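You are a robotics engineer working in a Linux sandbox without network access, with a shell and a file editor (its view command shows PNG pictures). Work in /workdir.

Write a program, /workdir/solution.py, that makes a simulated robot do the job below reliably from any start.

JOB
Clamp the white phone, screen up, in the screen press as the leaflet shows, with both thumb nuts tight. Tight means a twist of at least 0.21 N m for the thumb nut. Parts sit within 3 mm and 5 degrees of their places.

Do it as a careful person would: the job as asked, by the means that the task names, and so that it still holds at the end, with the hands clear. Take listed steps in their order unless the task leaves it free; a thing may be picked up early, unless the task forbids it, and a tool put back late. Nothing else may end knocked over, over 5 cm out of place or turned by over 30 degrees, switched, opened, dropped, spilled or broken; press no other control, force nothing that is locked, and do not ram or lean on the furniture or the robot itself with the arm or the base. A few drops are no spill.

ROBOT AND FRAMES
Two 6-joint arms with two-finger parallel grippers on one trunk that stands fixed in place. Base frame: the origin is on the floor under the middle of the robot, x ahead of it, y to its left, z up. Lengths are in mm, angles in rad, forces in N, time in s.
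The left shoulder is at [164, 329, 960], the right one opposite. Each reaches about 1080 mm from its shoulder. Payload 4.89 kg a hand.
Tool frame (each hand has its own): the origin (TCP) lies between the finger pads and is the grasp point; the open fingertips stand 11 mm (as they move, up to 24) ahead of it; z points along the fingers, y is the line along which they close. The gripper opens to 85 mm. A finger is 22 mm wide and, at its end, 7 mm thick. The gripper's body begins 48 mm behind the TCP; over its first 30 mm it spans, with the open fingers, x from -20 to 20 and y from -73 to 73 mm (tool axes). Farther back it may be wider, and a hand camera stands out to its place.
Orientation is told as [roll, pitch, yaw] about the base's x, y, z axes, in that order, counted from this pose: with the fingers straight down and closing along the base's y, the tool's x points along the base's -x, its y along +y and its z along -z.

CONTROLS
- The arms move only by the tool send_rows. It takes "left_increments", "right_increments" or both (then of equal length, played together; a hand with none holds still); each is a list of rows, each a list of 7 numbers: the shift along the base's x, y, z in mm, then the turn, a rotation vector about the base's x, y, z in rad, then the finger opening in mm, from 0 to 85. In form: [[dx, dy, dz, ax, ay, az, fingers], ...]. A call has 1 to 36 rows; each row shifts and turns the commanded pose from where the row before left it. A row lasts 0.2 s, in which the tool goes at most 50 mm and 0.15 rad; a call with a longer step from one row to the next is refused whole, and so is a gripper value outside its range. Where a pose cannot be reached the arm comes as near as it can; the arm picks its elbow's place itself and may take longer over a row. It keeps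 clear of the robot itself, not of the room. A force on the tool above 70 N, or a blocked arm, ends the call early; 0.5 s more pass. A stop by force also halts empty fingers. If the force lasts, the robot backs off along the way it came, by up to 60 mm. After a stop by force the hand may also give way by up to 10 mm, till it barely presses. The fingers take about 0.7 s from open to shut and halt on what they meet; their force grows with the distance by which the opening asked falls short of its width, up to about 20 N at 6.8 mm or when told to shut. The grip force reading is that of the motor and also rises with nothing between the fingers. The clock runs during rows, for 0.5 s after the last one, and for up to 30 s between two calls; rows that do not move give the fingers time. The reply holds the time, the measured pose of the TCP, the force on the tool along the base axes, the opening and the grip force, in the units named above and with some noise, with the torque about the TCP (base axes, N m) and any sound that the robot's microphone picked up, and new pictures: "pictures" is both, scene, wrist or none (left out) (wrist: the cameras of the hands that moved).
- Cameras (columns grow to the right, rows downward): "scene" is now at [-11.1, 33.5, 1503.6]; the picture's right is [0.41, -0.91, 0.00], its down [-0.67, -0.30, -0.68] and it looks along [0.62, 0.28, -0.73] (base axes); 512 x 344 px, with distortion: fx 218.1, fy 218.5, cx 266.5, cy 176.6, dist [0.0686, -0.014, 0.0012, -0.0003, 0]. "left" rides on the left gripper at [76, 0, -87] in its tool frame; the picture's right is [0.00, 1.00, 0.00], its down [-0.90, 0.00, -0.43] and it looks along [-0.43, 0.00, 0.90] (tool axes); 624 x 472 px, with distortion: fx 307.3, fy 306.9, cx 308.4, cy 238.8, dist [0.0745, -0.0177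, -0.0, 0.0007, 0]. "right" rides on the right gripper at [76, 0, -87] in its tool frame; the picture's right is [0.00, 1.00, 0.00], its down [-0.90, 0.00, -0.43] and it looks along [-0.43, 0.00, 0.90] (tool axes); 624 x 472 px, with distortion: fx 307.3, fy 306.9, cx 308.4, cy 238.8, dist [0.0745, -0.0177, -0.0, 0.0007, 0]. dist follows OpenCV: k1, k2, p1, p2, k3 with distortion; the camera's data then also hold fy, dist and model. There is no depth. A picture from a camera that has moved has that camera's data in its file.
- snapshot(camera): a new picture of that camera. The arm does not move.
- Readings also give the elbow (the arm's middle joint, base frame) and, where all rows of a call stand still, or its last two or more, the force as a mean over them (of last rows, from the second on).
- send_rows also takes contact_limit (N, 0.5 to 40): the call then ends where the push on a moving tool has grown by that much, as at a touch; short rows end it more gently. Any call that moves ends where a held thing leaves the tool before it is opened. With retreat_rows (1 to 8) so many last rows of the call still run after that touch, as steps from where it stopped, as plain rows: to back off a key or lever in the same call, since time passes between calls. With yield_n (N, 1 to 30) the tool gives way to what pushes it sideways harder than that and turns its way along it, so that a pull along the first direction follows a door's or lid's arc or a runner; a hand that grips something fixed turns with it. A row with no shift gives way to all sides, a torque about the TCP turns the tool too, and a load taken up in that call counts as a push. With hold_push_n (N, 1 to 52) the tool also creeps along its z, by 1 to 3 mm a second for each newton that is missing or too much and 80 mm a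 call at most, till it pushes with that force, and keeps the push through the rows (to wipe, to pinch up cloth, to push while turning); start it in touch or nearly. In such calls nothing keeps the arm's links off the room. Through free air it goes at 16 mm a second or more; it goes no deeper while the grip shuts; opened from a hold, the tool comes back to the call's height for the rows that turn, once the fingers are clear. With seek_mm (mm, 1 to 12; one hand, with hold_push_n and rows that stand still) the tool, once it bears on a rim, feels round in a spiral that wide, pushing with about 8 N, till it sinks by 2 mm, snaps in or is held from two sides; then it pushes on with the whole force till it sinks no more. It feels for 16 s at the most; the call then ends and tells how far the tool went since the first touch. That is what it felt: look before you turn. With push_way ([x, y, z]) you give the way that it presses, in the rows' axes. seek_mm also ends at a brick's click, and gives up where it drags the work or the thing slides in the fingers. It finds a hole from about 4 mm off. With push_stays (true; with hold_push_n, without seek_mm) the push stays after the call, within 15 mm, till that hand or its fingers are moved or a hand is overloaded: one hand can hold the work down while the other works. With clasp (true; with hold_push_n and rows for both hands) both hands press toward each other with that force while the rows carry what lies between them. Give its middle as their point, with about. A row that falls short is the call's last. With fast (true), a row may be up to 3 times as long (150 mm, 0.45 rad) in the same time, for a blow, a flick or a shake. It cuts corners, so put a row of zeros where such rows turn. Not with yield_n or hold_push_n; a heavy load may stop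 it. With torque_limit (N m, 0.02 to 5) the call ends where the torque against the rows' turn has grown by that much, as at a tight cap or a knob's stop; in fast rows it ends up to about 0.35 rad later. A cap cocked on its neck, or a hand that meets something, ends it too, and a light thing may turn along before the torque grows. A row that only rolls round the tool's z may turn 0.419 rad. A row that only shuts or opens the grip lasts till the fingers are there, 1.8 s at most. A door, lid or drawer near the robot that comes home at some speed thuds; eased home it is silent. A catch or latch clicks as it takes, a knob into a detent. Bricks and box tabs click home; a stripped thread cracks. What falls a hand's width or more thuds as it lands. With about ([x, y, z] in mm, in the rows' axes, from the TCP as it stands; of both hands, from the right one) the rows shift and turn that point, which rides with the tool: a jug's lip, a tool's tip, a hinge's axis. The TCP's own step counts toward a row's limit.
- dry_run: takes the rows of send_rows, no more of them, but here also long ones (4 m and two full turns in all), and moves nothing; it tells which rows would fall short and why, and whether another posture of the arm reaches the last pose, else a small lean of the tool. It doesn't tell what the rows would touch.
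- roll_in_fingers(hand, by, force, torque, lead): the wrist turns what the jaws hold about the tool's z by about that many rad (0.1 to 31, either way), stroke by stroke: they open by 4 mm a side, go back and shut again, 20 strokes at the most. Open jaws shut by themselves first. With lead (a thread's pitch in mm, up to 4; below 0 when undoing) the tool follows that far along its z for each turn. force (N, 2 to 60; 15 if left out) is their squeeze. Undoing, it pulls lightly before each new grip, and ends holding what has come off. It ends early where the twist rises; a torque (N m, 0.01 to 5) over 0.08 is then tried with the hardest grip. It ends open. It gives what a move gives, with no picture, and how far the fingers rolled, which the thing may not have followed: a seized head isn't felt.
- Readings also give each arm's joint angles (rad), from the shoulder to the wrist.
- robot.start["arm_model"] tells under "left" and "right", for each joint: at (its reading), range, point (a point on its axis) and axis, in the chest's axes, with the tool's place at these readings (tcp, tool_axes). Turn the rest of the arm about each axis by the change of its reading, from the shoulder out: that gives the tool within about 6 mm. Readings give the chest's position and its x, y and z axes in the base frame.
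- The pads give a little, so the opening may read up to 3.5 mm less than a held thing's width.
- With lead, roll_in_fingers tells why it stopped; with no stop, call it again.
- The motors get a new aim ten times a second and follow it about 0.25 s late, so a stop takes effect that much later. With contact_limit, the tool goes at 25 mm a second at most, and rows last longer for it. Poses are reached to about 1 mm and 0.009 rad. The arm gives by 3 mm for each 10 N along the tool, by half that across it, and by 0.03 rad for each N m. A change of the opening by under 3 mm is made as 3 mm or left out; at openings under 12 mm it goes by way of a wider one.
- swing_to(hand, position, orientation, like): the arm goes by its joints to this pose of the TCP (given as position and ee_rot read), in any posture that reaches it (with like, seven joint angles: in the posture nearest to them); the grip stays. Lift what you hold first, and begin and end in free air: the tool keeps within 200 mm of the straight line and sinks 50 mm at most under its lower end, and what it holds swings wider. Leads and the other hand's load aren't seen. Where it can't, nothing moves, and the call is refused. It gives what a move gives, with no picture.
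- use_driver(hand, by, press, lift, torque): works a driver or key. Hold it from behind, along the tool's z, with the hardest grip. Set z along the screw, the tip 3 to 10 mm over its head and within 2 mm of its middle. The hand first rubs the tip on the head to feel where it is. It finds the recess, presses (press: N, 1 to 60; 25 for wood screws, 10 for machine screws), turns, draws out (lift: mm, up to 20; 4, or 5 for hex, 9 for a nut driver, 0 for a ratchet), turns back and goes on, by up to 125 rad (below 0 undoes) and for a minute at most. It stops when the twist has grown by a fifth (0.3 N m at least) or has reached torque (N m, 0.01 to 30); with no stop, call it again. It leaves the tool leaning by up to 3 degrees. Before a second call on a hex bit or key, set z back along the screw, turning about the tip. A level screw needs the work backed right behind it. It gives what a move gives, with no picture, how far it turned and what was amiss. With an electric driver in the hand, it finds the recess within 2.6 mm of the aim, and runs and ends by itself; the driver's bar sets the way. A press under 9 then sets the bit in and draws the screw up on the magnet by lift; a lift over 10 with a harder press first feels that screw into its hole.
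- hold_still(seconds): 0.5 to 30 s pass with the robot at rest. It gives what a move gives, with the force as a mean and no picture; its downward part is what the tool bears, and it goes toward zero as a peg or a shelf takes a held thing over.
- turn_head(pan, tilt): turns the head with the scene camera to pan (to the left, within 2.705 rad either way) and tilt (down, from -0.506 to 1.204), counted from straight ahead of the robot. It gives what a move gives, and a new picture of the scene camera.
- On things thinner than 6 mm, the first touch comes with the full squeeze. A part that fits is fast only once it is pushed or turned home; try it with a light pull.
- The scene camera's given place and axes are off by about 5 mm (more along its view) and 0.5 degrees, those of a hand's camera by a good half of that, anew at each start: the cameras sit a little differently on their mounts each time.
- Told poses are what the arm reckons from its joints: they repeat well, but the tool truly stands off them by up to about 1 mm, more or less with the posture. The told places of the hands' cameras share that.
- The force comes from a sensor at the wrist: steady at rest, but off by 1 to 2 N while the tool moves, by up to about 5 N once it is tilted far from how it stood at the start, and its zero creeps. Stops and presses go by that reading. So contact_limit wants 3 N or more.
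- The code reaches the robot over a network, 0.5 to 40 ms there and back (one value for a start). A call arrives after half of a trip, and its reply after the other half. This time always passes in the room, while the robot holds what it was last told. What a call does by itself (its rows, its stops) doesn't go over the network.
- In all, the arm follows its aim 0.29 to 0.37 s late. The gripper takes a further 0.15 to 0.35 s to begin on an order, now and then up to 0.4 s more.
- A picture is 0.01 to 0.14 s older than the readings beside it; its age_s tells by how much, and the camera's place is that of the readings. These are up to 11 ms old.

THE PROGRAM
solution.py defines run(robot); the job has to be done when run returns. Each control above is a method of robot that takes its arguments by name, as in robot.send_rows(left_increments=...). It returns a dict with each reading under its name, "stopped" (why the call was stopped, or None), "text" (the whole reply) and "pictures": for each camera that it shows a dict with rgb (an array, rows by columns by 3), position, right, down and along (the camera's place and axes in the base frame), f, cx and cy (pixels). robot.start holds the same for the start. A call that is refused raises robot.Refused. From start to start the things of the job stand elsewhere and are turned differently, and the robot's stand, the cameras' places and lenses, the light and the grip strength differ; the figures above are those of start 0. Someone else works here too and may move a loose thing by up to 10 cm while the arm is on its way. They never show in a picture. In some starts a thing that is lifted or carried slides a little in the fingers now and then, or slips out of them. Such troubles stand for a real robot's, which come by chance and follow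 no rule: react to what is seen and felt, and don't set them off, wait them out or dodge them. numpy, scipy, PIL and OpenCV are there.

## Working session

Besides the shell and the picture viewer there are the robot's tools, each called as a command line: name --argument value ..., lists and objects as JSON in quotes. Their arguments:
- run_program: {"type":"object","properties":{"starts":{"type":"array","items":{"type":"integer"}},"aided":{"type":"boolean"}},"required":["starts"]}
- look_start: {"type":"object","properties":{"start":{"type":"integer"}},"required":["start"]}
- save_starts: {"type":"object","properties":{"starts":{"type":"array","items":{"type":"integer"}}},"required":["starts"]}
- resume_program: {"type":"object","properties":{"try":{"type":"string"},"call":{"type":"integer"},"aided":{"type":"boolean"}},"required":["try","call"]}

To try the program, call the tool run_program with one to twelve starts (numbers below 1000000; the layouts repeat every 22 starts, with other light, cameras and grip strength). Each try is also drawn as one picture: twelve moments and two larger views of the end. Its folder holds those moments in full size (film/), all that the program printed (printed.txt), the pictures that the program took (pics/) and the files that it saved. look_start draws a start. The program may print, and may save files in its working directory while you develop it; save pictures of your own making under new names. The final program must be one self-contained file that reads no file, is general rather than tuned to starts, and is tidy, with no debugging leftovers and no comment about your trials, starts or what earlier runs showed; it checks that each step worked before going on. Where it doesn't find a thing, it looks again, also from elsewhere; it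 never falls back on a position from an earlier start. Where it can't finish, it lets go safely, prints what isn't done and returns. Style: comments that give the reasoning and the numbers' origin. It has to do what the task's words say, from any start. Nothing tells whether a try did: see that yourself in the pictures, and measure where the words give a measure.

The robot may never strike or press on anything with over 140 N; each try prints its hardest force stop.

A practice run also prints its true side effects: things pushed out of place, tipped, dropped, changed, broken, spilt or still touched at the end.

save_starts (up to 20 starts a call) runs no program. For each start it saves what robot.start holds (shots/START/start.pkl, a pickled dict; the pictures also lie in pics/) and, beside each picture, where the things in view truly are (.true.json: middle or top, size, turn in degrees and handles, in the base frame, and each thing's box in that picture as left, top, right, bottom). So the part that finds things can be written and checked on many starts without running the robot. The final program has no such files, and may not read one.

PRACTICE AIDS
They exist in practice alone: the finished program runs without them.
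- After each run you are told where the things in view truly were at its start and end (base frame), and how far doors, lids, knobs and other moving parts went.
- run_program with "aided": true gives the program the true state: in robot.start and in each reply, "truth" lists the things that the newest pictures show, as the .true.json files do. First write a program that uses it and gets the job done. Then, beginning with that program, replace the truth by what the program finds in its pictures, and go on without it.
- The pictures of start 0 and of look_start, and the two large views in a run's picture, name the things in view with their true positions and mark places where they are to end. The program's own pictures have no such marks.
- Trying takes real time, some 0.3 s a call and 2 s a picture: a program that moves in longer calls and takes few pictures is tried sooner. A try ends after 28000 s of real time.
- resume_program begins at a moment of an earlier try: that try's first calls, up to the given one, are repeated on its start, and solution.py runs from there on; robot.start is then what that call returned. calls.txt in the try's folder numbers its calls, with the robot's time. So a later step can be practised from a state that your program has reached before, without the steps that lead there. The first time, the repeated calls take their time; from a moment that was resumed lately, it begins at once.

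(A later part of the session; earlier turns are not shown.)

```bash
cd /workdir; cat src/4_bench.py
```

```text
# ------------------------------------------------------------------------------- bench

ALL_HEIGHTS = (0, 12, 25, 40, 55, 70)  # where a part can come to lie: bench, base, stack, studs


class Bench:
    """What is known of the workplace.

    frame is the press's pose: x along it to the right, y away from the robot, z = 0 on the
    bench top. The maps are laid out in that frame.
    """

    XS, YS = np.arange(-640.0, 640, 2), np.arange(-400.0, 440, 2)
    STRANGER_HEIGHT = 32  # taken for what is no part of the kit: the tray stands 28 mm high

    def __init__(self, frame):
        self.frame, self.leaflet = frame, None
        self.loose, self.seated = {}, {}  # poses by name; a part in neither has to be found
        self.cover = np.zeros((len(self.YS), len(self.XS)), np.int8)  # bare 1, covered -1
        self.once_bare = np.zeros_like(self.cover, np.uint8)
        self.left = self.right = self.front = 0.0

    def fixtures(self):
        return [(PRESS, self.frame)] + ([] if self.leaflet is None else [(LEAFLET, self.leaflet)])

    def things(self, without=None):
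        parts = {**self.loose, **self.seated}
        return self.fixtures() + [(PARTS[name], T) for name, T in parts.items() if name != without]

    def local(self, T):
        return inv(self.frame) @ T

    def note(self, name, T):
        """Keep where a part was found; None says that it was not."""
        self.loose.pop(name, None)
        if T is not None:
            self.loose[name] = T

    def find_leaflet(self, views):
        """Find the leaflet by its lower edge: white margin behind, bench before and beside."""
        def template(x, y):
            return ((np.abs(x) < 210) & (np.abs(y - 8) < 6),
                    (np.abs(x) < 245) & (np.abs(y) < 14) & ((y < -2) | (np.abs(x) > 216)))

        ys, total, seen = np.arange(0.0, 330, 2), 0, 0
        for view in views:
            uv, free = view.grid(self.frame, self.XS, ys, 0), view.uncovered([(PRESS, self.frame)])
            total = total + sample((view.likeness("grey") - view.likeness("table")) * free, uv)
            seen = seen + sample(free, uv)
        for _, x, y, angle in matches(total / np.maximum(seen, 1), np.minimum(seen, 1), self.XS, ys,
                                      template, 250, np.arange(-30, 31, 1.5) * DEGREE)[:1]:
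            self.leaflet = self.frame @ pose((x, y, 0), angle * UP)

    def sketch(self, view):
        """First map of the bench top, from the scene camera."""
        colours = sample(view.rgb, view.grid(self.frame, self.XS, self.YS, 0))
        hue, saturation, value = cv2.split(cv2.cvtColor(cv2.blur(colours, (3, 3)),
                                                        cv2.COLOR_RGB2HSV))
        low, high = HUES["table"]
        bare = (hue > low) & (hue < high) & (saturation > 0.25) & (value > 60)
        by_press = np.hypot(*np.meshgrid(self.XS, self.YS)) < 180
        bare &= np.abs(hue - np.median(hue[bare & by_press])) < 8  # the arms' caps are bluer
        self.cover[bare] = self.once_bare[bare] = 1
        self.find_edges()

    def find_edges(self):
        """The bench's front and ends; an end counts as far off if the top runs off the map."""
        bare = cv2.morphologyEx((self.cover > 0).astype(np.uint8), cv2.MORPH_OPEN, np.ones((5, 5)))
        rows = [self.XS[row > 0] for row in bare[np.abs(self.YS + 60) < 170] if row.any()]
        columns = [self.YS[line > 0] for line in bare.T[np.abs(self.XS) < 280] if line.any()]
        self.left = -2000 if bare[:, :10].any() else np.percentile([r[0] for r in rows], 30)
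        self.right = 2000 if bare[:, -10:].any() else np.percentile([r[-1] for r in rows], 70)
        self.front = np.percentile([line[0] for line in columns], 30)

    def search(self, view, name, heights=(0,)):
        """The pose of a part that lies about level anywhere in a view, or None."""
        shape, others, best = PARTS[name], self.things(name), (0, None)
        beneath = [PRESS, *map(STACK.get, self.seated)] if any(heights) else []
        hiding = [thing for thing in others if thing[0] not in beneath]
        guesses = [T for T in spot(view, shape, self.frame, hiding, heights)
                   if self.may_hold(name, moved(T, 7 * UP))]
        if shape is PHONE:
            guesses = [T for T in guesses[:30] if darkness(view, T, hiding) < 0.4]
        elif shape is PLATE:
            guesses = [T for T in guesses[:30] if darkness(view, T, hiding) > 0.5]
        for guess in guesses[:1 + 2 * len(heights)]:
            tries = [(0, ANYHOW)] if any(heights) else []
            if abs(self.local(guess)[2, 3]) < 1:
                tries.append((0.08, LYING))  # lying flat on the bench is the likelier pose
            for bonus, spread in tries:
                fit = Fit([view], shape, guess, others, spread, FAR)
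                if (fit.good and fit.share > 0.55 and fit.match + bonus > best[0]
                        and self.may_hold(name, fit.T)):
                    best = (fit.match + bonus, fit.T)
        return best[1]

    def may_hold(self, name, T):
        """Whether a part can lie there: on the bench, and not sunk into the press or its stack."""
        shape, here = PARTS[name], self.local(T)
        x, y, z = apply(here, shape.middle)
        stack_top = SEAT_HEIGHT[list(STACK)[min(len(self.seated), 3)]]
        xs, ys, zs = apply(here, shape.underside()).T
        sunk = (np.abs(xs) < 60) & (np.abs(ys) < 24) & (zs < stack_top - 5)
        return self.left < x < self.right and y > self.front - 25 and -5 < z < 99 and not sunk.any()

    def traces(self, view, name):
        """1 where a pixel looks like the part and nothing known does, -1 where it cannot be it."""
        stuff, alike = ANY_SIDE[PARTS[name].stuff]
        known = [thing for thing in [(GUIDES_AND_STUDS, self.frame), *self.things(name)]
                 if thing[0].stuff in alike]
        if self.leaflet is not None:  # its lowest 25 mm show no nut
            known.append((LEAFLET, self.leaflet @ pose((0, 12, 22) if name in NUTS else 0)))
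        free = view.uncovered(known, 2)
        # A part that fell is on the press or where the bench was once bare, not in the tray.
        ground = cv2.erode(cv2.dilate(self.once_bare, np.ones((21, 21))), np.ones((29, 29)))
        pixels = np.argwhere(free >= 0)[:, ::-1]
        for height in (0, self.STRANGER_HEIGHT):
            cells = (view.on_plane(pixels, self.frame, height) - (self.XS[0], self.YS[0])) / 2
            free *= sample(ground, cells.reshape(*free.shape, 2))
        like = view.likeness(stuff)
        behind = np.maximum(view.likeness("table"), view.likeness("blue"))  # these hide nothing
        return like * free - (1 - like) * np.maximum(behind, 0.3) * view.uncovered([])

    def glimpse(self, views, name):
        """A level pose at the largest trace of a part in these views, or None."""
        best = (6 * PARTS[name].length, None)  # square mm: less than it shows even edge on
        for view in views:
            traces = cv2.morphologyEx((self.traces(view, name) > 0.5).astype(np.uint8),
                                      cv2.MORPH_OPEN, np.ones((5, 5)))
            _, _, sizes, middles = cv2.connectedComponentsWithStats(traces)
            for pixels, uv in zip(sizes[1:, cv2.CC_STAT_AREA], middles[1:]):
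                T = self.frame @ pose((*view.on_plane(uv, self.frame, 25)[0], 20))
                area = pixels * (apply(inv(view.T), T[:3, 3])[2] / view.lens[0, 0]) ** 2
                if area > best[0]:
                    best = (area, T)
        return best[1]

    def triangulate(self, views, name, guess):
        """The pose of a part that may lie anyhow near a guess, from several sides; or None."""
        shape, others = PARTS[name], self.things(name)
        silhouettes = Silhouettes(views, [self.traces(view, name) for view in views], shape)
        rolls = [(0, 1.7), (1.5, np.pi)] if shape is NUT else [(-1.6, 1.6)] * 2
        tumbled = [silhouettes.best(self.frame, self.local(guess)[:2, 3], roll) for roll in rolls]
        level = [self.search(view, name, ALL_HEIGHTS) for view in views]
        fits = [Fit(views, NUT_FROM_BELOW if shape is NUT and T[2, 2] < 0 else shape, T, others,
                    ANYHOW / 3) for T in (guess, *tumbled, *level) if T is not None]
        T = max(tumbled, key=silhouettes.sums)
        fits = [fit for fit in fits if fit.good and self.may_hold(name, fit.T) and (
            fit.match > 0.75 or silhouettes.sums(fit.T)[0] > 0.85 * silhouettes.sums(T)[0])]
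        if fits:
            return max(fits, key=lambda fit: fit.match + 0.2 * fit.share).T
        return T if silhouettes.filled(T) > 0.5 and self.may_hold(name, T) else None

    def observe(self, view, but=None):
        """Bring the loose parts and the map up to date from a picture of the hand camera."""
        for name, T in list(self.loose.items()):
            if name != but and norm(T[:3, 3] - view.T[:3, 3]) < 420:
                shape, others = PARTS[name], self.things(name)
                fit = Fit([view], shape, T, others, LYING, NEAR)
                if (fit.share > 0.4 and fit.match < 0.45
                        or shape is PLATE and darkness(view, T, others) < 0.3):
                    del self.loose[name]
                elif fit.share > 0.55 and fit.good:
                    self.loose[name] = fit.T
        found = {}
        for name in PARTS:
            if name != but and name not in self.loose and name not in self.seated:
                T = self.search(view, name)
                if T is not None:
                    self.loose[name] = found[name] = T
        uv = view.grid(self.frame, self.XS, self.YS, 0)
        x, y, z = self.local(view.T)[:3, 3]
        steep = np.hypot(*np.meshgrid(self.XS - x, self.YS - y)) < 1.3 * z
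        in_view, beside_parts, seen = (
            steep & (sample(view.uncovered(things, grow=5), uv) > 0.99)
            for things in ([], [(PARTS[name], T) for name, T in self.loose.items()], self.things()))
        self.cover[in_view & ~beside_parts & (self.cover < 0)] = 0  # a known part covered it
        self.cover[seen] = np.where(sample(view.likeness("table"), uv) > 0.3, 1, -1)[seen]
        self.once_bare[self.cover > 0] = 1
        for shape, T in self.fixtures() + [(PARTS[name], T) for name, T in found.items()]:
            cv2.fillConvexPoly(self.once_bare, self.plan(shape, T) // 2, 1)

    def plan(self, shape, T):
        return cv2.convexHull(self.cells(apply(self.local(T), shape.corners)))

    def cells(self, points):
        """Column and row in the height map (1 mm cells) of points in the bench's frame."""
        cells = np.round(points[:, :2] - (self.XS[0], self.YS[0])).astype(np.int32)
        return np.clip(cells, 0, (2 * len(self.XS) - 1, 2 * len(self.YS) - 1))

    def heights(self, without=None, grow=2):
        """How high things stand on each square mm, each grown sideways by grow mm."""
        covered = (self.cover < 0) & (self.YS[:, None] > self.front + 12)
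        covered = cv2.resize(covered.astype(np.uint8), None, fx=2, fy=2,
                             interpolation=cv2.INTER_NEAREST)
        for shape, T in self.things():
            cv2.fillConvexPoly(covered, self.plan(shape, T), 0)
            cv2.polylines(covered, [self.plan(shape, T)], True, 0, 9)
        covered = cv2.morphologyEx(covered, cv2.MORPH_OPEN, np.ones((9, 9)))  # specks, shadows
        ground = covered.astype(np.float32) * self.STRANGER_HEIGHT
        for shape, T in self.things(without):
            own = inv(T) @ self.frame
            for solid in shape.solids:
                cells = self.cells(apply(self.local(T), solid.corners))
                (c0, r0), (c1, r1) = cells.min(0), cells.max(0) + 1
                x, y = np.meshgrid(np.arange(c0, c1) + self.XS[0], np.arange(r0, r1) + self.YS[0])
                sky = apply(own, np.dstack([x, y, np.full(x.shape, 500)]))
                patch = ground[r0:r1, c0:c1]
                np.maximum(patch, 500 - solid.entry(sky, -own[:3, 2]), out=patch)
        for column, row in self.cells(np.array([(-STUD_X, 0), (STUD_X, 0)])):
            patch = ground[row - 6:row + 7, column - 6:column + 7]  # as wide as the hand's
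            np.maximum(patch, STUD_TOP, out=patch)  # points lie apart, so that none misses it
        return cv2.dilate(ground, np.ones((2 * grow + 1,) * 2, np.uint8))

    def headroom(self, ground, T, points, gaps=0):
        """By how much points that ride with T could sink before one of them loses its gap."""
        here = apply(self.local(T), points)
        columns, rows = self.cells(here).T
        return (here[:, 2] - ground[rows, columns] - gaps).min()

    def sideroom(self, points):
        """How far points stay within the bench's ends, beyond which a wall may stand."""
        x = apply(inv(self.frame), points)[..., 0]
        return min(np.min(x) - self.left, self.right - np.max(x))
```

```bash
cd /workdir; sed -n 1,440p src/5_job.py
```

```text
# --------------------------------------------------------------------------------- job

BENCH_HEIGHT = 740.0  # of a usual bench; only a first guess, the press is measured
OVER_GRASP = 32  # the last look is taken with the fingertips this far over their place
CLEARANCE = 11  # over all that the hand passes on its way
MOST_LEAN = 63 * DEGREE  # of the hand from upright; beyond it the wrist nears the bench
TIGHT = 0.21  # N m, as the job asks
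PROOF, HARDEST = TIGHT + 0.03, 0.36  # with the sensor's noise; about where the fingers slip

# T is the tool's pose in the part's frame. Only an exact grasp is used to set a part in; after
# any other the part is laid down at a better place and taken anew.
Grasp = namedtuple("Grasp", "cost T width opening exact askew")


def leaning(width, pitch, roll, tips, band):
    """The tool leaning by these degrees, its fingertips at that height.

    What lies of the fingers within a band of heights is centred over the origin.
    """
    end, (points, gaps) = fingertip(width), hand_points(width)
    T = pose(turn=(roll * DEGREE, 0, 0)) @ pose(turn=(0, pitch * DEGREE, 0)) @ FINGERS_DOWN
    T = moved(T, (tips - apply(T, points[gaps < 1])[:, 2].min()) * UP)
    finger = apply(T, box(np.linspace(-11, 11, 12), (0,), end - np.arange(0, 20, 1.0)))
    return moved(T, -finger[(finger[:, 2] > band[0]) & (finger[:, 2] < band[1])].mean(0) * (1, 1, 0))


@functools.cache
def grasps(shape):
    """Ways to hold a part flat by its sides.

    Best is upright in the middle. Far off or by a wall the hand has to lean about the line
    along which the fingers close, which keeps them flat on the part, to take the part off its
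    middle, or to lean a little sideways.
    """
    if shape.round:
        yaws, offsets, rolls = range(0, 360, 15), (0,), (0,)
    else:
        yaws, rolls = (0, 180), (0, 2, -2, 3.5, -3.5)
        offsets = (shape.length / 2 - 16) * np.linspace(-1, 1, 11)
    most_pitch, most_offset = (0, 0) if shape.round else (10, 0) if shape is BAR else (20, 20)
    found = []
    for pitch, roll, raised in itertools.product(range(-40, 51, 5), rolls, (0, 2)):
        if raised and roll:
            continue
        # The fingertips stay just off the bench, and so off the part that this one will lie on.
        tips = (3.5 if shape.round and not pitch else 1.2) + raised
        T = leaning(shape.width, pitch, roll, tips, shape.grip)
        for yaw, offset, spare in itertools.product(yaws, offsets, (12, 6)):
            exact = abs(pitch) <= most_pitch and abs(offset) <= most_offset + 0.5 and not roll
            cost = (abs(pitch) / 10 + abs(offset) / 10 + abs(roll) + raised + (spare < 12) * 0.7
                    + (pitch > 0) * 0.3 + (not exact) * 4)
            found.append(Grasp(cost, pose((offset, 0, 0), yaw * DEGREE * UP) @ T,
                               shape.width, shape.width + spare, exact, False))
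    return found


@functools.cache
def askew_grasps(shape):
    """More ways to hold a part that has tumbled.

    One that leans is held by two opposite edges, as far askew as friction bears, or pinched
    if it stands on edge. A nut on its rim or its head is taken aslant, so that the hand has
    room to turn it up.
    """
    thickness, found = np.ptp(shape.grip), []
    # Each side: the turn to it, the width and the lower edge that the fingers meet, pitches.
    if shape.round:
        yaws, offsets = range(0, 360, 15), (0,)
        sides = [((0, 90, 0), shape.width, 0, (-45, -30, -15, 0, 15, 30, 45)),
                 ((0, 180, 0), shape.width, thickness / 2, (-40, 55, -30, 40, -20, 20, -10, 0))]
    else:
        yaws, offsets, pitches = (0, 180), (0, 12, -12, 24, -24), (0, -10, 10, -20, 20)
        sides = [((roll, 0, 0), thickness, shape.width / 2 - 6, pitches) for roll in (90, -90)]
        for roll in (12, -12, 24, -24, 35, -35):
            cos, sin = np.cos(roll * DEGREE), abs(np.sin(roll * DEGREE))
            sides.append(((roll, 0, 0), shape.width * cos + thickness * sin,
                          (thickness * cos - shape.width * sin) / 2, pitches))
    for (turn, width, edge, pitches), bite in itertools.product(sides, (8.5, 5.5, 3)):
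        for rank, pitch in enumerate(pitches):
            T = pose(turn=np.radians(turn)) @ leaning(width, pitch, 0, edge - bite, (-99, edge + 3))
            for yaw, offset, spare in itertools.product(yaws, offsets, (14, 8)):
                cost = (14 + min(abs(turn[0]), 40) / 10 + rank / 2 + abs(offset) / 10 - bite / 2
                        + (spare < 14))
                found.append(Grasp(cost, pose(shape.middle + (offset, 0, 0), yaw * DEGREE * UP) @ T,
                                   width, width + spare, False, True))
    return found


def touches(shape, T):
    """Where the shut fingers can move a part: a level pose with x along the way, and if on top.

    A push in the middle of a side shifts it, one near the end of a long side turns it. Where
    no finger fits behind it, it can be dragged by its top.
    """
    for angle in heading(T) + np.arange(0, 360, 30 if shape.round else 90) * DEGREE:
        track = pose(turn=angle * UP)
        corners = apply(inv(track) @ T, shape.corners)
        rear = corners[corners[:, 0] < corners[:, 0].min() + 3]
        middle, side = (rear.min(0) + rear.max(0)) / 2, np.ptp(rear[:, 1])
        for share in (0, -0.38, 0.38) if side > 100 and tilt(T) < 10 * DEGREE else (0,):
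            yield track @ pose((rear[:, 0].min(), middle[1] + share * side, middle[2])), False
        top = corners[corners[:, 2] > corners[:, 2].max() - 3]
        yield track @ pose((*(top.min(0) + top.max(0))[:2] / 2, top[:, 2].max())), True


def pushed(shape, T, touch, length):
    """The motion of a part that is pushed that far by a fingertip that does not slip on it.

    The bench's friction is taken to act at a third of the part's length from its middle.
    """
    change, way = np.eye(4), touch[:3, 0]
    for gone in range(round(length)):
        finger = touch[:3, 3] + gone * way
        lever = (finger - apply(change @ T, shape.middle)) * (1, 1, 0)
        turn = np.cross(lever, way) / (lever @ lever + (shape.length / 3) ** 2)
        change = pose(finger + way, turn) @ pose(-finger) @ change
    return change


def way_out(T):
    """The direction in which the fingers leave a part: upward, but along their own faces."""
    way = UP - T[:3, 1] * T[2, 1]
    return way / norm(way)


class Job:
    def __init__(self, robot):
        self.robot = robot
        self.arm = self.bench = None
        self.camera_error = np.eye(4)  # from the hand camera's told pose to its true one
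        self.held = self.grasp = None  # the name of the part in the hand, how it was taken,
        self.in_hand = self.as_picked = None  # its pose in the tool frame now and at the grasp
        self.upset = set()  # the parts that may have tumbled since they were measured
        self.misses, self.pushes = 0, []  # grasps that failed in a row; where pushes began
        self.studs = dict(zip(NUTS, (-STUD_X, STUD_X)))
        self.snug = set()  # the nuts that were felt to meet the bar
        self.to_do = [*PARTS, "tightening", "last check"]

    # ---- moving

    def sideroom(self, T, points):
        """How far hand and forearm stay off a wall; the forearm's end is 45 mm in radius."""
        return min(self.bench.sideroom(self.arm.stance(T)[1]) - 45,
                   self.bench.sideroom(apply(T, points)))

    def reaches(self, T, points, slack=5):
        """Whether the arm makes this pose, with the forearm's end well over the studs."""
        stance, forearm_end, stretch = self.arm.stance(T)
        return (stretch > slack and abs(stance[5]) < 2.9 and self.sideroom(T, points) > 0
                and forearm_end[2] - self.bench.frame[2, 3] > STUD_TOP + 60)

    def route(self, start, goal, ground, points, gaps):
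        """Poses from start to goal that pass over everything and keep off the walls, or None.

        Blending the stances keeps every joint in its range. A held part stays as low as it
        can, so that it does not fall far if it slips.
        """
        arm = self.arm
        first, last = arm.stance(start)[0], arm.stance(goal)[0]
        change = np.abs(last - first)
        count = 2 + int(max(norm(goal[:3, 3] - start[:3, 3]) / 11, change[3:].sum() / 0.05))
        even = np.linspace(0, 1, count)
        timings = (even, ramp(even, 0, 0.6), ramp(even, 0.4, 1))
        least_room = min(0, self.sideroom(start, points), self.sideroom(goal, points)) - 3
        best = (np.inf, None)
        for swing, wrist in itertools.product(timings, timings):
            stances = first + np.c_[swing, even, even, wrist, wrist, wrist] * (last - first)
            if self.held:
                stances[1:-1, 2] = min(first[2], last[2])
            path = [arm.from_stance(stance) for stance in stances]
            if min(self.sideroom(T, points) for T in path) < least_room:
                continue
            lift = np.array([max(0, -self.bench.headroom(ground, T, points, gaps)) for T in path])
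            z = maximum_filter1d(np.where(lift > 0, stances[:, 2] + lift, 0), 3)
            z = np.maximum(z, stances[:, 2])
            stances[:, 2] = np.minimum(np.maximum.accumulate(z),
                                       np.maximum.accumulate(z[::-1])[::-1])  # no dips
            if z.max() < best[0] - 20:
                best = (z.max(), [arm.from_stance(stance) for stance in stances])
            if lift.max() < 90:
                break
        return best[1]

    def carry_height(self):
        """A nut rolls far if it falls, so it skims the bench, which the other parts have left."""
        return 7 if self.held in NUTS else OVER_GRASP

    def travel(self, goal):
        """Go to a pose. A held part takes the way on which a fall would harm least."""
        arm, bench = self.arm, self.bench
        points, gaps = hand_points(arm.opening)
        detours = [[], [bench.frame @ pose((0, -120, 160), np.pi / 2 * UP) @ FINGERS_DOWN]]

        def carried(T):
            return bench.local(T @ self.in_hand)[:3, 3]

        def low_at(T, x, y):
            return moved(T, bench.frame[:3, :3] @ ((x, y, self.carry_height()) - carried(T)))

        def risk(path):
            places = np.array([carried(T) for T in path])
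            over = np.maximum(places[1:, 2] - self.carry_height(), 0)
            return norm(np.diff(places, axis=0), axis=1) @ (1 + (over / 8) ** 2)

        if self.held:
            shape = PARTS[self.held]
            part = apply(self.in_hand, np.r_[shape.underside(), shape.corners[::3]])
            points, gaps = np.r_[points, part], np.r_[gaps, np.zeros(len(part))]
            front = low_at(goal, np.clip(carried(goal)[0], -STUD_X, STUD_X), -100)
            detours += [[front]] + [[low_at(arm.aim, x, -110), front] for x in (-190, 190)]
        ground, paths = bench.heights(grow=12), []
        if self.held in NUTS:
            ground[ground == 0] = self.carry_height() - CLEARANCE - 1
        else:  # any spot may hold a part that has been moved since it was seen
            ground = np.maximum(ground, PLATE.height)
        for stops in detours:
            if (self.held or not paths) and all(self.reaches(T, points) for T in stops):
                legs = [self.route(a, b, ground, points, gaps + CLEARANCE)
                        for a, b in zip([arm.aim, *stops], [*stops, goal])]
                if all(legs):
                    paths.append(sum(legs, []))
        if not paths:
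            raise Setback("there is no free way")
        path = min(paths, key=risk) if self.held else paths[0]
        # The arm lags and cuts corners, so the ends of the rise and of the way count twice.
        arm.follow([path[0], *path[::2], path[-1], path[-1], goal], rest=2)

    def lower(self, depth, force, way=UP):
        """Go down till the tool meets that force; gives how much of the depth is left."""
        goal = self.arm.T[:3, 3] @ way - depth
        self.arm.shift(-depth * way, speed=3, contact_limit=force)
        return self.arm.T[:3, 3] @ way - goal

    def rise(self):
        arm = self.arm
        over = moved(arm.aim, OVER_GRASP * way_out(arm.aim))
        arm.follow([arm.from_stance(arm.stance(over)[0])], speed=12)

    # ---- looking

    def picture(self):
        arm = self.arm
        view = View(self.robot.snapshot(camera=arm.hand)["pictures"][arm.hand])
        view.T = view.told @ self.camera_error
        view.hand = [(hand_shape(arm.opening), arm.T)]
        return view

    def look_at(self, target, distance, yaw=0.0, pitch=0.0):
        """A picture of a point, from as near to this yaw (from the bench's y) and pitch as goes."""
        bench, (points, gaps) = self.bench, hand_points(85)
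        ground = np.maximum(bench.heights(grow=12), PLATE.height)
        # In the tool frame: the camera's place, and its line of sight that clears the fingers.
        aimed = pose(-np.array([76, 0, -87]) - distance * np.array([-0.27, 0, 0.963]))
        options = itertools.product(np.arange(-1.5, 1.6, 0.25), np.arange(0, 0.8, 0.1),
                                    np.arange(-0.45, 0.5, 0.15))
        for turn, lean, roll in sorted(options, key=lambda o: abs(o[0]) / 2 + o[1] + abs(o[2])):
            T = (pose(target, (heading(bench.frame) + np.pi / 2 + yaw + turn) * UP)
                 @ pose(turn=(roll, -pitch - lean, 0)) @ FINGERS_DOWN @ aimed)
            if (self.reaches(T, points, slack=10) and self.sideroom(T, points) > 12
                    and bench.headroom(ground, T, points, gaps) > 12):
                self.arm.set_fingers(85)
                self.travel(T)
                return self.picture()
        raise Setback("there is no place to look from")

    def find_press(self):
        """Find press, leaflet and bench roughly with the scene camera, and choose the arm."""
        pan, head_tilt = self.robot.start["head pan, tilt"]
        picture, found = self.robot.start["pictures"]["scene"], []
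        for turn in (0.3, -0.3, 0.7, -0.7, None):
            scene = View(picture)
            found = spot(scene, PRESS, pose(BENCH_HEIGHT * UP), [], least=0.35)
            if found or turn is None:
                break
            picture = self.robot.turn_head(pan=pan + turn, tilt=head_tilt)["pictures"]["scene"]
        if not found:
            raise Failure("the press is not to be seen")
        self.bench = Bench(facing_away(found[0]))
        self.bench.sketch(scene)
        self.bench.find_leaflet([scene])
        self.arm, idle = sorted((Arm(self.robot, hand) for hand in ("left", "right")),
                                key=lambda arm: norm(arm.base - found[0][:3, 3]))
        self.park(idle)

    def park(self, idle):
        """Draw the idle arm in, and swing it outward till it is well off the working arm's way."""
        corners = apply(self.bench.frame, box((-330, 330), (-280, 200), (0,)))
        swept = cv2.convexHull(np.r_[corners, [self.arm.base]][:, :2].astype(np.float32))
        outward, (points, _) = np.sign(idle.base[1] - self.arm.base[1]), hand_points(85)
        stance = idle.stance(idle.T)[0]
        stance[1] = min(stance[1], 400)
        path = [idle.from_stance(stance)]
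        while len(path) < 30 and cv2.pointPolygonTest(swept, path[-1][:2, 3].tolist(), True) > -350:
            stance[0] += 0.05 * outward
            T = idle.from_stance(stance)
            if self.bench.sideroom(np.r_[apply(T, points), [idle.stance(T)[1]]]) < 100:
                break
            path.append(T)
        idle.follow(path, speed=40)

    def measure_press(self):
        """Measure the press from several sides, and with it how the camera sits on the hand.

        The press stands still while the hand turns and leans, which tells the two apart.
        """
        bench, views = self.bench, []
        for yaw in (0, 0.6, -0.6):
            view = self.look_at(apply(bench.frame, (0, 0, 20)), 320, yaw, pitch=0.15)
            fits = [Fit([view], PRESS, T, [], ANYHOW * (1, 1, 2, 0.05, 0.05, 1), FAR)
                    for T in spot(view, PRESS, bench.frame, [], (0, -25, 25), least=0.35)[:3]]
            if any(fit.good for fit in fits):
                bench.frame = facing_away(max(fits, key=lambda fit: fit.match).T)
                views.append(view)
                break
        else:
            raise Failure("the hand camera does not find the press")
        bench.find_leaflet(views)
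        for yaw, pitch in ((0, 0.5), (1.4, 0.35), (1.4, 0), (-1.4, 0), (-1.4, 0.35)):
            views.append(self.look_at(apply(bench.frame, (0, 0, 20)), 225, yaw, pitch))
        x, guess = np.zeros(12), bench.frame
        spread = np.array([4, 4, 8, 0.01, 0.01, 0.01, 10, 10, 10, 0.0005, 0.0005, 0.05])
        for reach in (20, *FAR, 2):
            edges = [Edges(view, PRESS, bench.frame, [], reach) for view in views]

            def misfit(x):
                self.camera_error, bench.frame = pose(x[:3], x[3:6]), guess @ pose(x[6:9], x[9:])
                for view in views:
                    view.T = view.told @ self.camera_error
                return np.concatenate([e.misfit(bench.frame) for e in edges])

            x = solve(misfit, np.concatenate([e.weight for e in edges]), x, spread, reach)
            error = misfit(x)
        if np.median(np.abs(error)) > 0.6:
            raise Setback("the pictures of the press do not agree")
        bench.find_leaflet(views)
        for view in views:
            bench.observe(view)
        return True

    def survey(self, wanted=None):
        """Look over the bench around the press, till the wanted part is found if one is named."""
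        bench, views = self.bench, []
        places = [(170, -120), (-170, -120)]
        if wanted:
            places += [(-230, 90), (0, 90), (230, 90), (0, -200), (-400, -100)]
        for x, y in places:
            views.append(self.look_at(apply(bench.frame, (x, y, 0)), 340))
            bench.observe(views[-1])
            if wanted and wanted not in bench.loose:
                bench.note(wanted, bench.search(views[-1], wanted, ALL_HEIGHTS))
            if wanted in bench.loose:
                break
        if wanted and wanted not in bench.loose:
            bench.note(wanted, bench.glimpse(views, wanted))
        bench.find_edges()
        return True

    def examine(self, name, yaw):
        """Measure a part where it should be; from three sides if one picture leaves a doubt."""
        bench, shape, guess = self.bench, PARTS[name], self.bench.loose[name]
        distance = 260 if shape is BAR else 220
        # A nut on its stud can only be higher or lower, which shows best from the side.
        on_stud = name in NUTS and self.seat_error(name, guess)[0] < 5
        views = [self.look_at(guess[:3, 3], distance, yaw, 0.45 * on_stud)]
        bench.observe(views[0], but=name)
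        if on_stud:
            fit = max((Fit(views, NUT, moved(self.seat(name), z * UP), bench.things(name), ON_STUD)
                       for z in (0, 5, 10)), key=lambda fit: fit.match)
            fit = Fit(views, NUT, fit.T, bench.things(name), ON_STUD, FINE)
        else:
            fit = Fit(views, shape, guess, bench.things(name), ANYHOW / 5)
        if fit.good and fit.match > 0.75 and name not in self.upset:
            bench.note(name, fit.T)
            return views
        leads = (bench.search(views[0], name, ALL_HEIGHTS), fit.T if fit.good else None,
                 bench.glimpse(views, name), guess)
        guess = next(T for T in leads if T is not None)
        views += [self.look_at(guess[:3, 3], distance, yaw + turn, 0.3) for turn in (1.3, -1.3)]
        bench.note(name, bench.triangulate(views, name, guess))
        for view in views:
            bench.observe(view, but=name)
        if shape is PHONE and name in bench.loose and all(
                darkness(view, bench.loose[name], []) > 0.6 for view in views):
            raise Failure("the phone has fallen on its face")
        return views

    def locate(self, name):
        """Measure a part and give the views of it; where it is not, look all over."""
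        for yaw in (0, 0.5, -0.5, 0.2):
            if name not in self.bench.loose:
                self.survey(name)
            if name in self.bench.loose:
                views = self.examine(name, yaw)
                if name in self.bench.loose:
                    self.upset.discard(name)
                    return views
        raise Failure(f"the {name} is not to be found")

    # ---- handling

    def seat(self, name, turned=0.0):
        x = self.studs.get(name, 0)
        return self.bench.frame @ pose((x, 0, SEAT_HEIGHT[name]), turned * UP)

    def seat_error(self, name, T):
        """How far a pose is beside a part's seat and above it, and by what angle it is off."""
        off = inv(self.seat(name)) @ T
        twist = 0 if PARTS[name].round else abs(np.arcsin(off[1, 0]))
        return norm(off[:2, 3]), off[2, 3], max(tilt(off), twist)

    def choose_grasp(self, options, T, ground, slack=5):
        """The best of these grasps that the arm reaches and that has room, or None."""
        best, hands = (np.inf, None), {}
        for grasp in sorted(options, key=lambda grasp: grasp.cost):
            if grasp.cost > best[0]:
                break
            if grasp.opening not in hands:
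                hands[grasp.opening] = hand_points(grasp.opening, grasp.opening - 6)
            (points, gaps), tool = hands[grasp.opening], T @ grasp.T
            if tilt(tool) < np.pi - MOST_LEAN or not self.reaches(tool, points, slack):
                continue
            way_in = [moved(tool, back * way_out(tool)) for back in (0, 12, OVER_GRASP)]
            if (self.reaches(way_in[-1], points, slack)
                    and all(self.bench.headroom(ground, at, points, gaps) > 0 for at in way_in)):
                stance, _, stretch = self.arm.stance(tool)
                cost = (grasp.cost + 0.2 * abs(stance[5]) + ramp(stretch, 25, 0)
                        + 3 * self.arm.cramped(tool))
                if cost < best[0]:
                    best = (cost, grasp)
        return best[1]

    def last_look(self, name, views):
        """From just over a part, see that it is still there, and measure it once more."""
        bench, shape, T = self.bench, PARTS[name], self.bench.loose[name]
        view = self.picture()
        bench.observe(view, but=name)
        there = Fit([view], shape, T, bench.things(name), ANYHOW / 5, FAR)
        if there.good and norm(there.T[:3, 3] - T[:3, 3]) < 4:
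            bench.note(name, Fit([*views, view], shape, there.T, bench.things(name), ANYHOW / 5).T)
```

```bash
cd /workdir; sed -n 441,880p src/5_job.py
```

```text
        elif (tilt(T) < 10 * DEGREE and there.share > 0.3  # or else the press may just hide it
              or Silhouettes([view], [bench.traces(view, name)], shape).filled(T) < -0.45):
            raise Setback(f"the {name} is not where it was")
        here = bench.local(bench.loose[name])
        if tilt(here) < 3 * DEGREE and abs(here[2, 3]) < 2:  # it lies flat on the bench
            here = pose(here[:3, 3] * (1, 1, 0.4), heading(here) * UP)
        return bench.frame @ here

    def pick(self, name, grasp, views):
        arm, bench, shape = self.arm, self.bench, PARTS[name]
        goal = bench.loose[name] @ grasp.T
        way, tips = way_out(goal), apply(goal, fingertip(grasp.width) * UP)
        clear = min(((apply(bench.loose[name], shape.corners) - tips) @ way).max() + 4, 42)
        self.travel(moved(goal, max(OVER_GRASP, clear + 8) * way))
        T = self.last_look(name, views)
        goal = T @ grasp.T
        if bench.headroom(bench.heights(name, grow=0), goal, *hand_points(grasp.opening)) < -1.5:
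            raise Setback(f"something has come to lie by the {name}")
        arm.set_fingers(grasp.opening)
        arm.follow([moved(goal, (clear + 3) * way)], speed=10)
        arm.settle(moved(goal, (clear + 3) * way))
        if self.lower((arm.T - goal)[:3, 3] @ way, 8, way) > 2:
            raise Setback(f"the fingers met something over the {name}")
        arm.set_fingers(0)
        if not -4.5 < (arm.opening - grasp.width) / (3 if grasp.askew else 1) < 2.5:
            raise Setback(f"the fingers did not get the {name}")
        self.held, self.grasp, self.in_hand = name, grasp, inv(arm.T) @ T
        self.in_hand[1, 3] = inv(grasp.T)[1, 3]  # the fingers have centred it
        if shape.round:  # so that, as with the other parts, its own y joins the fingers
            self.in_hand = self.in_hand @ pose(turn=heading(grasp.T) * UP)
        self.as_picked = self.in_hand
        del bench.loose[name]
        arm.shift(self.carry_height() * UP, speed=8, rest=2)
        if not grasp.askew:
            self.measure_held(self.picture())

    def holds(self):
        return self.held is not None and self.arm.opening > 0.7 * self.grasp.width

    def measure_held(self, view):
        """See how the part sits in the fingers, where it may have slid. Gives shape and pose."""
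        arm, shape = self.arm, PARTS[self.held]
        if not self.holds():
            raise Setback(f"the {self.held} has left the fingers")
        if "pad" in self.held:
            shape = pad_shape(shape.stuff, arm.opening + 0.3)  # rubber narrows in the grip
        # Between flat fingers it can only slide along them and pivot about the line joining them.
        guess = arm.T @ moved(self.as_picked, (self.in_hand - self.as_picked)[:3, 3] * (1, 0, 1),
                              turn_between(self.as_picked, self.in_hand) * (0, 1, 0))
        best = Fit([view], shape, guess, [], NOT_SLID, FINE)
        for slide, sink, droop in sorted(itertools.product((0, 8, -8), (0, 6), (0, 0.15, -0.15)),
                                         key=np.count_nonzero):
            fit = Fit([view], shape, guess @ pose((slide, 0, -sink), (0, droop, 0)), [], HELD, FAR)
            if fit.good and fit.match > best.match + 0.03:
                best = fit
            if best.good and best.match > 0.75:
                break
        if not best.good:
            raise Setback(f"the {self.held} is not seen clearly in the fingers")
        self.in_hand = inv(arm.T) @ best.T
        return shape, best.T

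    def let_go(self, opening):
        arm, name = self.arm, self.held
        self.bench.loose[name], self.held = arm.T @ self.in_hand, None
        arm.set_fingers(opening)
        self.rise()

    def most_level(self, points, gaps):
        """The held part's pose over a level surface: as near to flat as leaves the hand room."""
        tool, corners = inv(self.as_picked), PARTS[self.held].corners
        axis = np.cross(UP, tool[:3, 2]) + 1e-9  # a turn about it brings the hand upright
        for angle in np.arange(0, np.pi - tilt(tool) + DEGREE, 2 * DEGREE):
            T = pose(turn=angle * axis / norm(axis))
            part, hand = apply(T, corners)[:, 2].min(), (apply(T @ tool, points)[:, 2] - gaps).min()
            if hand > part - 3 and tilt(T @ tool) > np.pi - MOST_LEAN:
                break
        return moved(T, -min(part, hand) * UP)

    def put_aside(self):
        """Lay the held part on the nearest bare spot where it can be taken up well."""
        arm, bench, shape = self.arm, self.bench, PARTS[self.held]
        opening = self.grasp.width + (24 if self.grasp.askew else 9)  # room to tip flat
        ground, (points, gaps) = bench.heights(grow=5), hand_points(opening, self.grasp.width)
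        upright = [grasp for grasp in grasps(shape) if grasp.cost < 0.1]
        plan = shape.underside(margin=15 if self.grasp.askew else 7) + UP
        unseen = cv2.morphologyEx((bench.cover == 0).astype(np.uint8), cv2.MORPH_OPEN,
                                  np.ones((5, 5)))
        laying, here = self.most_level(points, gaps) @ inv(self.as_picked), bench.local(arm.T)
        yaw = np.arctan2(here[1, 1], here[0, 1]) - np.arctan2(laying[1, 1], laying[0, 1])
        spots = itertools.product(np.arange(-300, 301, 12), np.arange(bench.front + 40, 100, 12),
                                  np.arange(-180, 180, 15) * DEGREE)
        best = (np.inf, None)
        for cost, x, y, turn in sorted((np.hypot(x - here[0, 3], y - here[1, 3]) + 50 * abs(turn),
                                        x, y, turn) for x, y, turn in spots):
            if cost > best[0]:
                break
            spot_here = pose((x, y, 0), (yaw + turn) * UP)
            T, footprint = bench.frame @ spot_here, apply(spot_here, plan)
            if footprint[:, 1].min() < bench.front + 15 or bench.headroom(ground, T, plan) < 0:
                continue
            tool = T @ laying
            if (self.reaches(tool, points) and self.reaches(moved(tool, OVER_GRASP * UP), points)
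                    and bench.headroom(ground, tool, points, gaps) > -1.5):
                columns, rows = bench.cells(footprint).T // 2
                cost += 300 * unseen[rows, columns].mean()
                cost += 300 * arm.cramped(tool)
                cost += 5 * max(0, 185 - bench.sideroom(T[:3, 3]))
                if cost < best[0] and not self.choose_grasp(upright, T, ground, slack=25):
                    cost += 1000
                if cost < best[0]:
                    best = (cost, tool)
        if best[1] is None:
            raise Failure(f"there is no room to lay the {self.held} down")
        self.travel(moved(best[1], self.carry_height() * UP))
        self.lower(self.carry_height() + 3, force=8)
        if self.grasp.askew or self.slid_far():
            self.upset.add(self.held)
        self.in_hand = self.as_picked
        self.let_go(opening)

    def push_outcome(self, name, touch, ground):
        """How far to push a part at a touch, and a cost that is low if it can then be taken."""
        bench, shape, T = self.bench, PARTS[name], self.bench.loose[name]
        options = [grasp for grasp in grasps(shape) if grasp.cost < 10][::3]
        x, y, _ = apply(bench.local(T), shape.middle)
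        flat = bench.frame @ pose((x, y, 0), heading(bench.local(T)) * UP)
        handy, best = apply(bench.frame, (0, -150, 0)), (np.inf, 0)
        for length in range(20, 200, 10):
            change = pushed(shape, T, touch, length)
            footprint = apply(change @ flat, shape.underside(margin=15))
            if (bench.headroom(ground, change @ T, shape.underside(-4)) < -6
                    or apply(inv(bench.frame), footprint)[:, 1].min() < bench.front
                    or bench.sideroom(footprint) < -12 or abs(heading(change)) > 1):
                break
            if (bench.headroom(ground, change @ flat, shape.underside(-4)) > -1
                    and self.choose_grasp(options, change @ flat, ground, slack=15)):
                return length, length
            gain = norm(flat[:3, 3] - handy) - norm(apply(change, flat[:3, 3]) - handy)
            best = min(best, (400 - gain - 2 * min(length, 40), length))
        return best

    def push_poses(self, name, touch, on_top, length, ground):
        """The first and last pose of the shut fingers in a push, as upright as goes; or None."""
        bench, (points, gaps) = self.bench, hand_points(0)
        top = apply(inv(touch) @ bench.loose[name], PARTS[name].corners)[:, 2].max()
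        tips = 0 if on_top else max(1.5 - bench.local(touch)[2, 3], -8)
        band = (tips - 1, tips + (5 if on_top else 9))
        leans = itertools.product(range(-40, 41, 10), range(-30, 31, 10), (180, 0, 90, 270))
        for pitch, roll, yaw in sorted(leans, key=lambda lean: abs(lean[0]) + 1.5 * abs(lean[1])):
            T = pose(turn=yaw * DEGREE * UP) @ leaning(0, pitch, roll, tips, band)
            hand = apply(T, points)
            if hand[gaps > 1, 2].min() < top + 5:  # only the fingers may meet the part
                continue
            meets = 0 if on_top else -hand[hand[:, 2] < top + 4, 0].max()
            path = [touch @ moved(T, (meets + x, 0, 0))
                    for x in range(0 if on_top else -5, length + 1, 5)]
            lift = max(0, -min(bench.headroom(ground, at, points, gaps) for at in path))
            ends = [moved(at, lift * UP) for at in (path[0], path[-1])]
            if tips + lift < 1 and all(self.reaches(moved(at, z * UP), points)
                                       for at in ends for z in (0, OVER_GRASP)):
                return ends
        return None

    def nudge(self, name):
        """Push, turn or drag a part that the fingers cannot get around to where they can."""
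        arm, bench, shape = self.arm, self.bench, PARTS[name]
        ground, T, plans = bench.heights(name), bench.loose[name], []
        for touch, on_top in touches(shape, T):
            cost, length = self.push_outcome(name, touch, ground)
            ends = length and self.push_poses(name, touch, on_top, length, ground)
            if ends:
                tried = sum(norm(ends[1][:3, 3] - place) < 10 for place in self.pushes)
                topples = not shape.round and T[:3, 2] @ touch[:3, 0] > 0.5  # by its raised edge
                cost += 200 * topples + 400 * tried + on_top * (150 if shape is NUT else 500)
                plans.append((cost, touch, on_top, *ends))
        if not plans:
            raise Setback(f"there is no room to take or to push the {name}")
        _, touch, on_top, first, last = min(plans, key=lambda plan: plan[0])
        self.pushes.append(last[:3, 3])
        self.upset.add(name)
        arm.set_fingers(0)
        self.travel(moved(first, OVER_GRASP * UP))
        arm.settle(moved(first, OVER_GRASP * UP))
        self.lower(arm.T[2, 3] - first[2, 3] + 6 * on_top, force=7)
        if arm.T[2, 3] > first[2, 3] + 3:
            raise Setback(f"the fingers met something by the {name}")
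        if on_top:
            arm.shift(-2 * UP)  # the arm gives by that much under 7 N
        arm.shift((last - first)[:3, 3], speed=5, contact_limit=12)
        bench.note(name, pushed(shape, T, touch, norm((arm.T - first)[:3, 3]) - 5) @ T)
        if not on_top:
            arm.shift(-4 * touch[:3, 0])
        self.rise()

    def line_up(self, name, turned, height):
        """Bring the held part over its seat, its underside at that height over the bench.

        Part and press are measured in the same picture, so the arm's own errors drop out.
        """
        arm, bench = self.arm, self.bench
        over_seat = bench.local(moved(self.seat(name, turned), (height - SEAT_HEIGHT[name]) * UP))
        for _ in range(4):
            view = self.picture()
            others = [self.measure_held(view)] + bench.things()[1:]
            press = Fit([view], PRESS, bench.frame, others, FIXED, FINE).T
            goal = press @ over_seat @ inv(self.in_hand)
            if self.slid_far():
                raise Setback(f"the {name} has slid far in the fingers")
            shift, turn = goal[:3, 3] - arm.T[:3, 3], turn_between(arm.T, goal)
            if norm(shift) > 1.5 or norm(turn) > DEGREE:
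                arm.follow([moved(arm.aim, shift, turn)], speed=5, spin=0.04, rest=2)
            arm.settle(goal)
            if norm(shift) < 5 and norm(turn) < 2 * DEGREE:
                break
        return goal

    def slid_far(self):
        return (norm(turn_between(self.as_picked, self.in_hand)) > 12 * DEGREE
                or norm(self.as_picked[:3, 3] - self.in_hand[:3, 3]) > 12)

    def set_in(self, name):
        """Carry the held part to the press and lower it onto its seat, or a nut onto its stud."""
        arm, bench, shape = self.arm, self.bench, PARTS[name]
        mouth = STUD_TOP if shape in (BAR, NUT) else GUIDE_TOP
        rest = ON_THREAD if shape is NUT else SEAT_HEIGHT[name]
        ground, (points, gaps) = bench.heights(grow=1), hand_points(shape.width + 9, shape.width)
        if self.slid_far():
            raise Setback(f"the {name} has slid far in the fingers")
        if shape is NUT:
            ways = [heading(bench.local(self.at_nut(name, rest) @ self.in_hand))]
        else:
            ways = [0, np.pi]
        tools = []
        for turned in ways:
            tool = self.seat(name, turned) @ inv(self.in_hand)
            over = moved(tool, (mouth + 11 - SEAT_HEIGHT[name]) * UP)
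            if self.reaches(over, points, 2) and bench.headroom(ground, tool, points, gaps) > -2:
                change = arm.stance(over)[0] - arm.stance(arm.T)[0]
                tools.append((abs(change[5]), turned, over))
        if not tools:
            raise Setback(f"the {name} cannot be set in as it is held")
        _, turned, over = min(tools, key=lambda entry: entry[0])
        self.travel(over)
        self.line_up(name, turned, mouth + 11)
        self.lower(9, force=7)
        # If it catches, the next tries feel one step of the aim to either side.
        for aside in ((0, 0), (0, 0), (0.8, 0), (-0.8, 0), (0, 0.8), (0, -0.8)):
            goal = self.line_up(name, turned, mouth + 2)
            if any(aside):
                arm.settle(moved(goal, bench.frame[:3, :2] @ aside))
            for depth, force in ((mouth - 6, 7), (rest - 1.5, 12)):
                under = bench.local(arm.T @ self.in_hand)[2, 3]
                if under > depth + 1 and self.lower(under - depth, force) > 1.5:
                    break
            under = bench.local(arm.T @ self.in_hand)[2, 3]
            if under > rest + 1.5:
                self.measure_held(self.picture())
                under = bench.local(arm.T @ self.in_hand)[2, 3]
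            if under < rest + 2:
                break
            arm.shift((mouth + 3 - under) * UP, speed=5, rest=2)
        else:
            raise Setback(f"the {name} does not go in")
        if shape is NUT:  # a first turn about the stud, so that the thread holds it
            axis, start = pose(self.seat(name)[:3, 3]), arm.aim
            arm.follow([axis @ pose(-angle * THREAD_LEAD / (2 * np.pi) * UP, -angle * UP)
                        @ inv(axis) @ start for angle in np.arange(0.12, 2.5, 0.12)])
        self.let_go(shape.width + 9)

    def recover(self):
        """After a setback: free the hand, so that the part can be looked for anew."""
        arm, bench = self.arm, self.bench
        arm.follow([], rest=3)
        if self.holds():
            self.rise()
            self.put_aside()
            return
        if self.held:
            T = bench.local(arm.T @ self.in_hand)
            bench.note(self.held, bench.frame @ pose(T[:3, 3] * (1, 1, 0), heading(T) * UP))
            self.upset.add(self.held)
            self.held = None
        if arm.fingers == 0 and arm.opening > 3:
            arm.set_fingers(min(arm.opening + 8, 85))
        self.rise()

    def is_seated(self, name, T, spare=2.0):
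        """Whether a part lies on its seat, well within the job's 3 mm and 5 degrees."""
        beside, above, angle = self.seat_error(name, T)
        return beside < 2.2 and angle < 3.5 * DEGREE and -2.5 < above < spare

    def mount(self, name):
        """Look where a part is and bring it one step nearer to its seat. True once it is there."""
        bench, shape = self.bench, PARTS[name]
        views = self.locate(name)
        T = bench.loose[name]
        # The bar rocks on the boss, so each nut is run down only as far as keeps it level.
        if self.is_seated(name, T, 0.7 if shape is NUT and name not in self.snug else 2.0):
            bench.seated[name] = bench.loose.pop(name)
            return True
        if shape is NUT and self.is_seated(name, T, ON_THREAD + 2 - SEAT_HEIGHT[name]):
            self.run_down(name)
            return False
        options = grasps(shape) + (askew_grasps(shape) if tilt(T) > 5 * DEGREE else [])
        grasp = self.choose_grasp(options, T, bench.heights(name))
        if grasp is None or self.misses >= 3:
            self.misses = 0
            self.nudge(name)
            return False
        self.misses += 1
        self.pick(name, grasp, views)
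        self.misses = 0
        if grasp.exact:
            self.set_in(name)
        else:
            self.put_aside()
        return False

    # ---- the nuts

    def at_nut(self, name, height):
        """The tool around a nut whose underside is at that height.

        A stroke of the wrist turns 2.6 rad clockwise; from this yaw the camera stays on the
        robot's side of the stud, away from the leaflet.
        """
        place = (self.studs[name], 0, height + 3.5 + fingertip(NUT.width))
        return self.bench.frame @ pose(place, (np.pi / 2 + 1.3) * UP) @ FINGERS_DOWN

    def take_nut(self, name, height):
        """Bring the open fingers down around a nut on its stud."""
        arm, goal = self.arm, self.at_nut(name, height)
        arm.set_fingers(NUT.width + 13)
        self.travel(arm.from_stance(arm.stance(goal)[0] + (0, 0, 24, 0, 0, 0)))
        arm.follow([moved(goal, 14 * UP)], speed=8)
        arm.settle(moved(goal, 14 * UP))
        if self.lower(arm.T[2, 3] - goal[2, 3], force=8) > 2:
            raise Setback(f"the fingers met something over the {name}")
        arm.settle(goal)

    def run_down(self, name):
        """Turn a nut toward the bar, by no more than its measured height over it calls for."""
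        bench, sink = self.bench, THREAD_LEAD / (2 * np.pi)  # mm for each rad
        gap = bench.local(bench.loose[name])[2, 3] - SEAT_HEIGHT[name]
        self.take_nut(name, SEAT_HEIGHT[name] + gap)
        rolled, stopped = self.arm.roll(by=min(31.0, float(gap / sink)))
        if stopped:
            self.snug.add(name)
        bench.note(name, moved(self.seat(name), (gap - rolled * sink) * UP))
        self.rise()

    def twist(self, name, angle, torque):
        """Turn a seated nut on by that angle at most; tells whether it took that torque."""
        self.take_nut(name, SEAT_HEIGHT[name])
        _, stopped = self.arm.roll(by=angle, torque=torque)
        self.rise()
        return "rose to the torque" in stopped

    def tighten(self):
        """Tighten the nuts by turns, since each eases a little when the other is drawn up."""
        if not all([self.twist(name, 2.6, PROOF) for name in NUTS[::-1]]):
            return False
        for name in 2 * NUTS[::-1]:
            self.twist(name, 1.6, HARDEST)
        return all([self.twist(name, 1.6, PROOF) for name in NUTS[::-1]])

    # ---- the whole job

    def inspect(self):
        """See that the bar and the nuts still sit right; the bar holds all that lies under it."""
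        bench = self.bench
        view = self.look_at(self.seat("bridge bar")[:3, 3], 240)
        fits = {name: Fit([view], PARTS[name], self.seat(name), bench.things(name), ANYHOW / 5)
                for name in ("bridge bar", *NUTS)}
        return all(fit.good and self.is_seated(name, fit.T) for name, fit in fits.items())

    def withdraw(self):
        """Lay down what is still held, and take the hand well up and back from the bench."""
        arm = self.arm
        try:
            self.recover()
        except (Setback, Failure):
            if self.held:  # it can go nowhere else, so it is set down on what lies below
                self.lower(self.bench.local(arm.T @ self.in_hand)[2, 3], force=7)
                self.let_go(min(arm.opening + 12, 85))
        self.travel(self.bench.frame @ pose((0, -200, 260), np.pi / 2 * UP) @ FINGERS_DOWN)

    def insist(self, what, tries, step, *arguments):
        """Repeat a step till it tells that it is done, and free the hand after each setback."""
        troubled = False
        for _ in range(tries):
            try:
                if troubled:
                    self.recover()
                    troubled = False
                if step(*arguments):
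                    return
            except Setback as setback:
                print(f"{what}: {setback}; trying again")
                troubled = True
        raise Failure(f"{what} did not work out")

    def work(self):
        self.find_press()
        self.insist("measuring the press", 3, self.measure_press)
        self.insist("looking over the bench", 3, self.survey)
        for name in PARTS:
            self.insist(f"fitting the {name}", 24, self.mount, name)
            self.to_do.remove(name)
        self.insist("tightening the nuts", 8, self.tighten)
        self.to_do.remove("tightening")
        self.insist("the last check", 3, self.inspect)
        self.to_do.remove("last check")


def facing_away(T):
    """The level pose at T whose y points away from the robot; the press is the same both ways."""
    angle = heading(T) + (0 if T[:2, 1] @ T[:2, 3] > 0 else np.pi)
    return pose(T[:3, 3], angle * UP)


def run(robot):
    job, troubles = Job(robot), (Failure, Setback, robot.Refused)
    try:
        job.work()
        print(f"The phone is clamped; each thumb nut took a twist of {PROOF:.2f} N m or more.")
    except troubles as trouble:
        print(f"Stopped: {trouble}. Not done: {', '.join(job.to_do)}.")
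    try:
        if job.arm:
            job.withdraw()
    except troubles as trouble:
        print(f"The hand could not be drawn back: {trouble}.")
```

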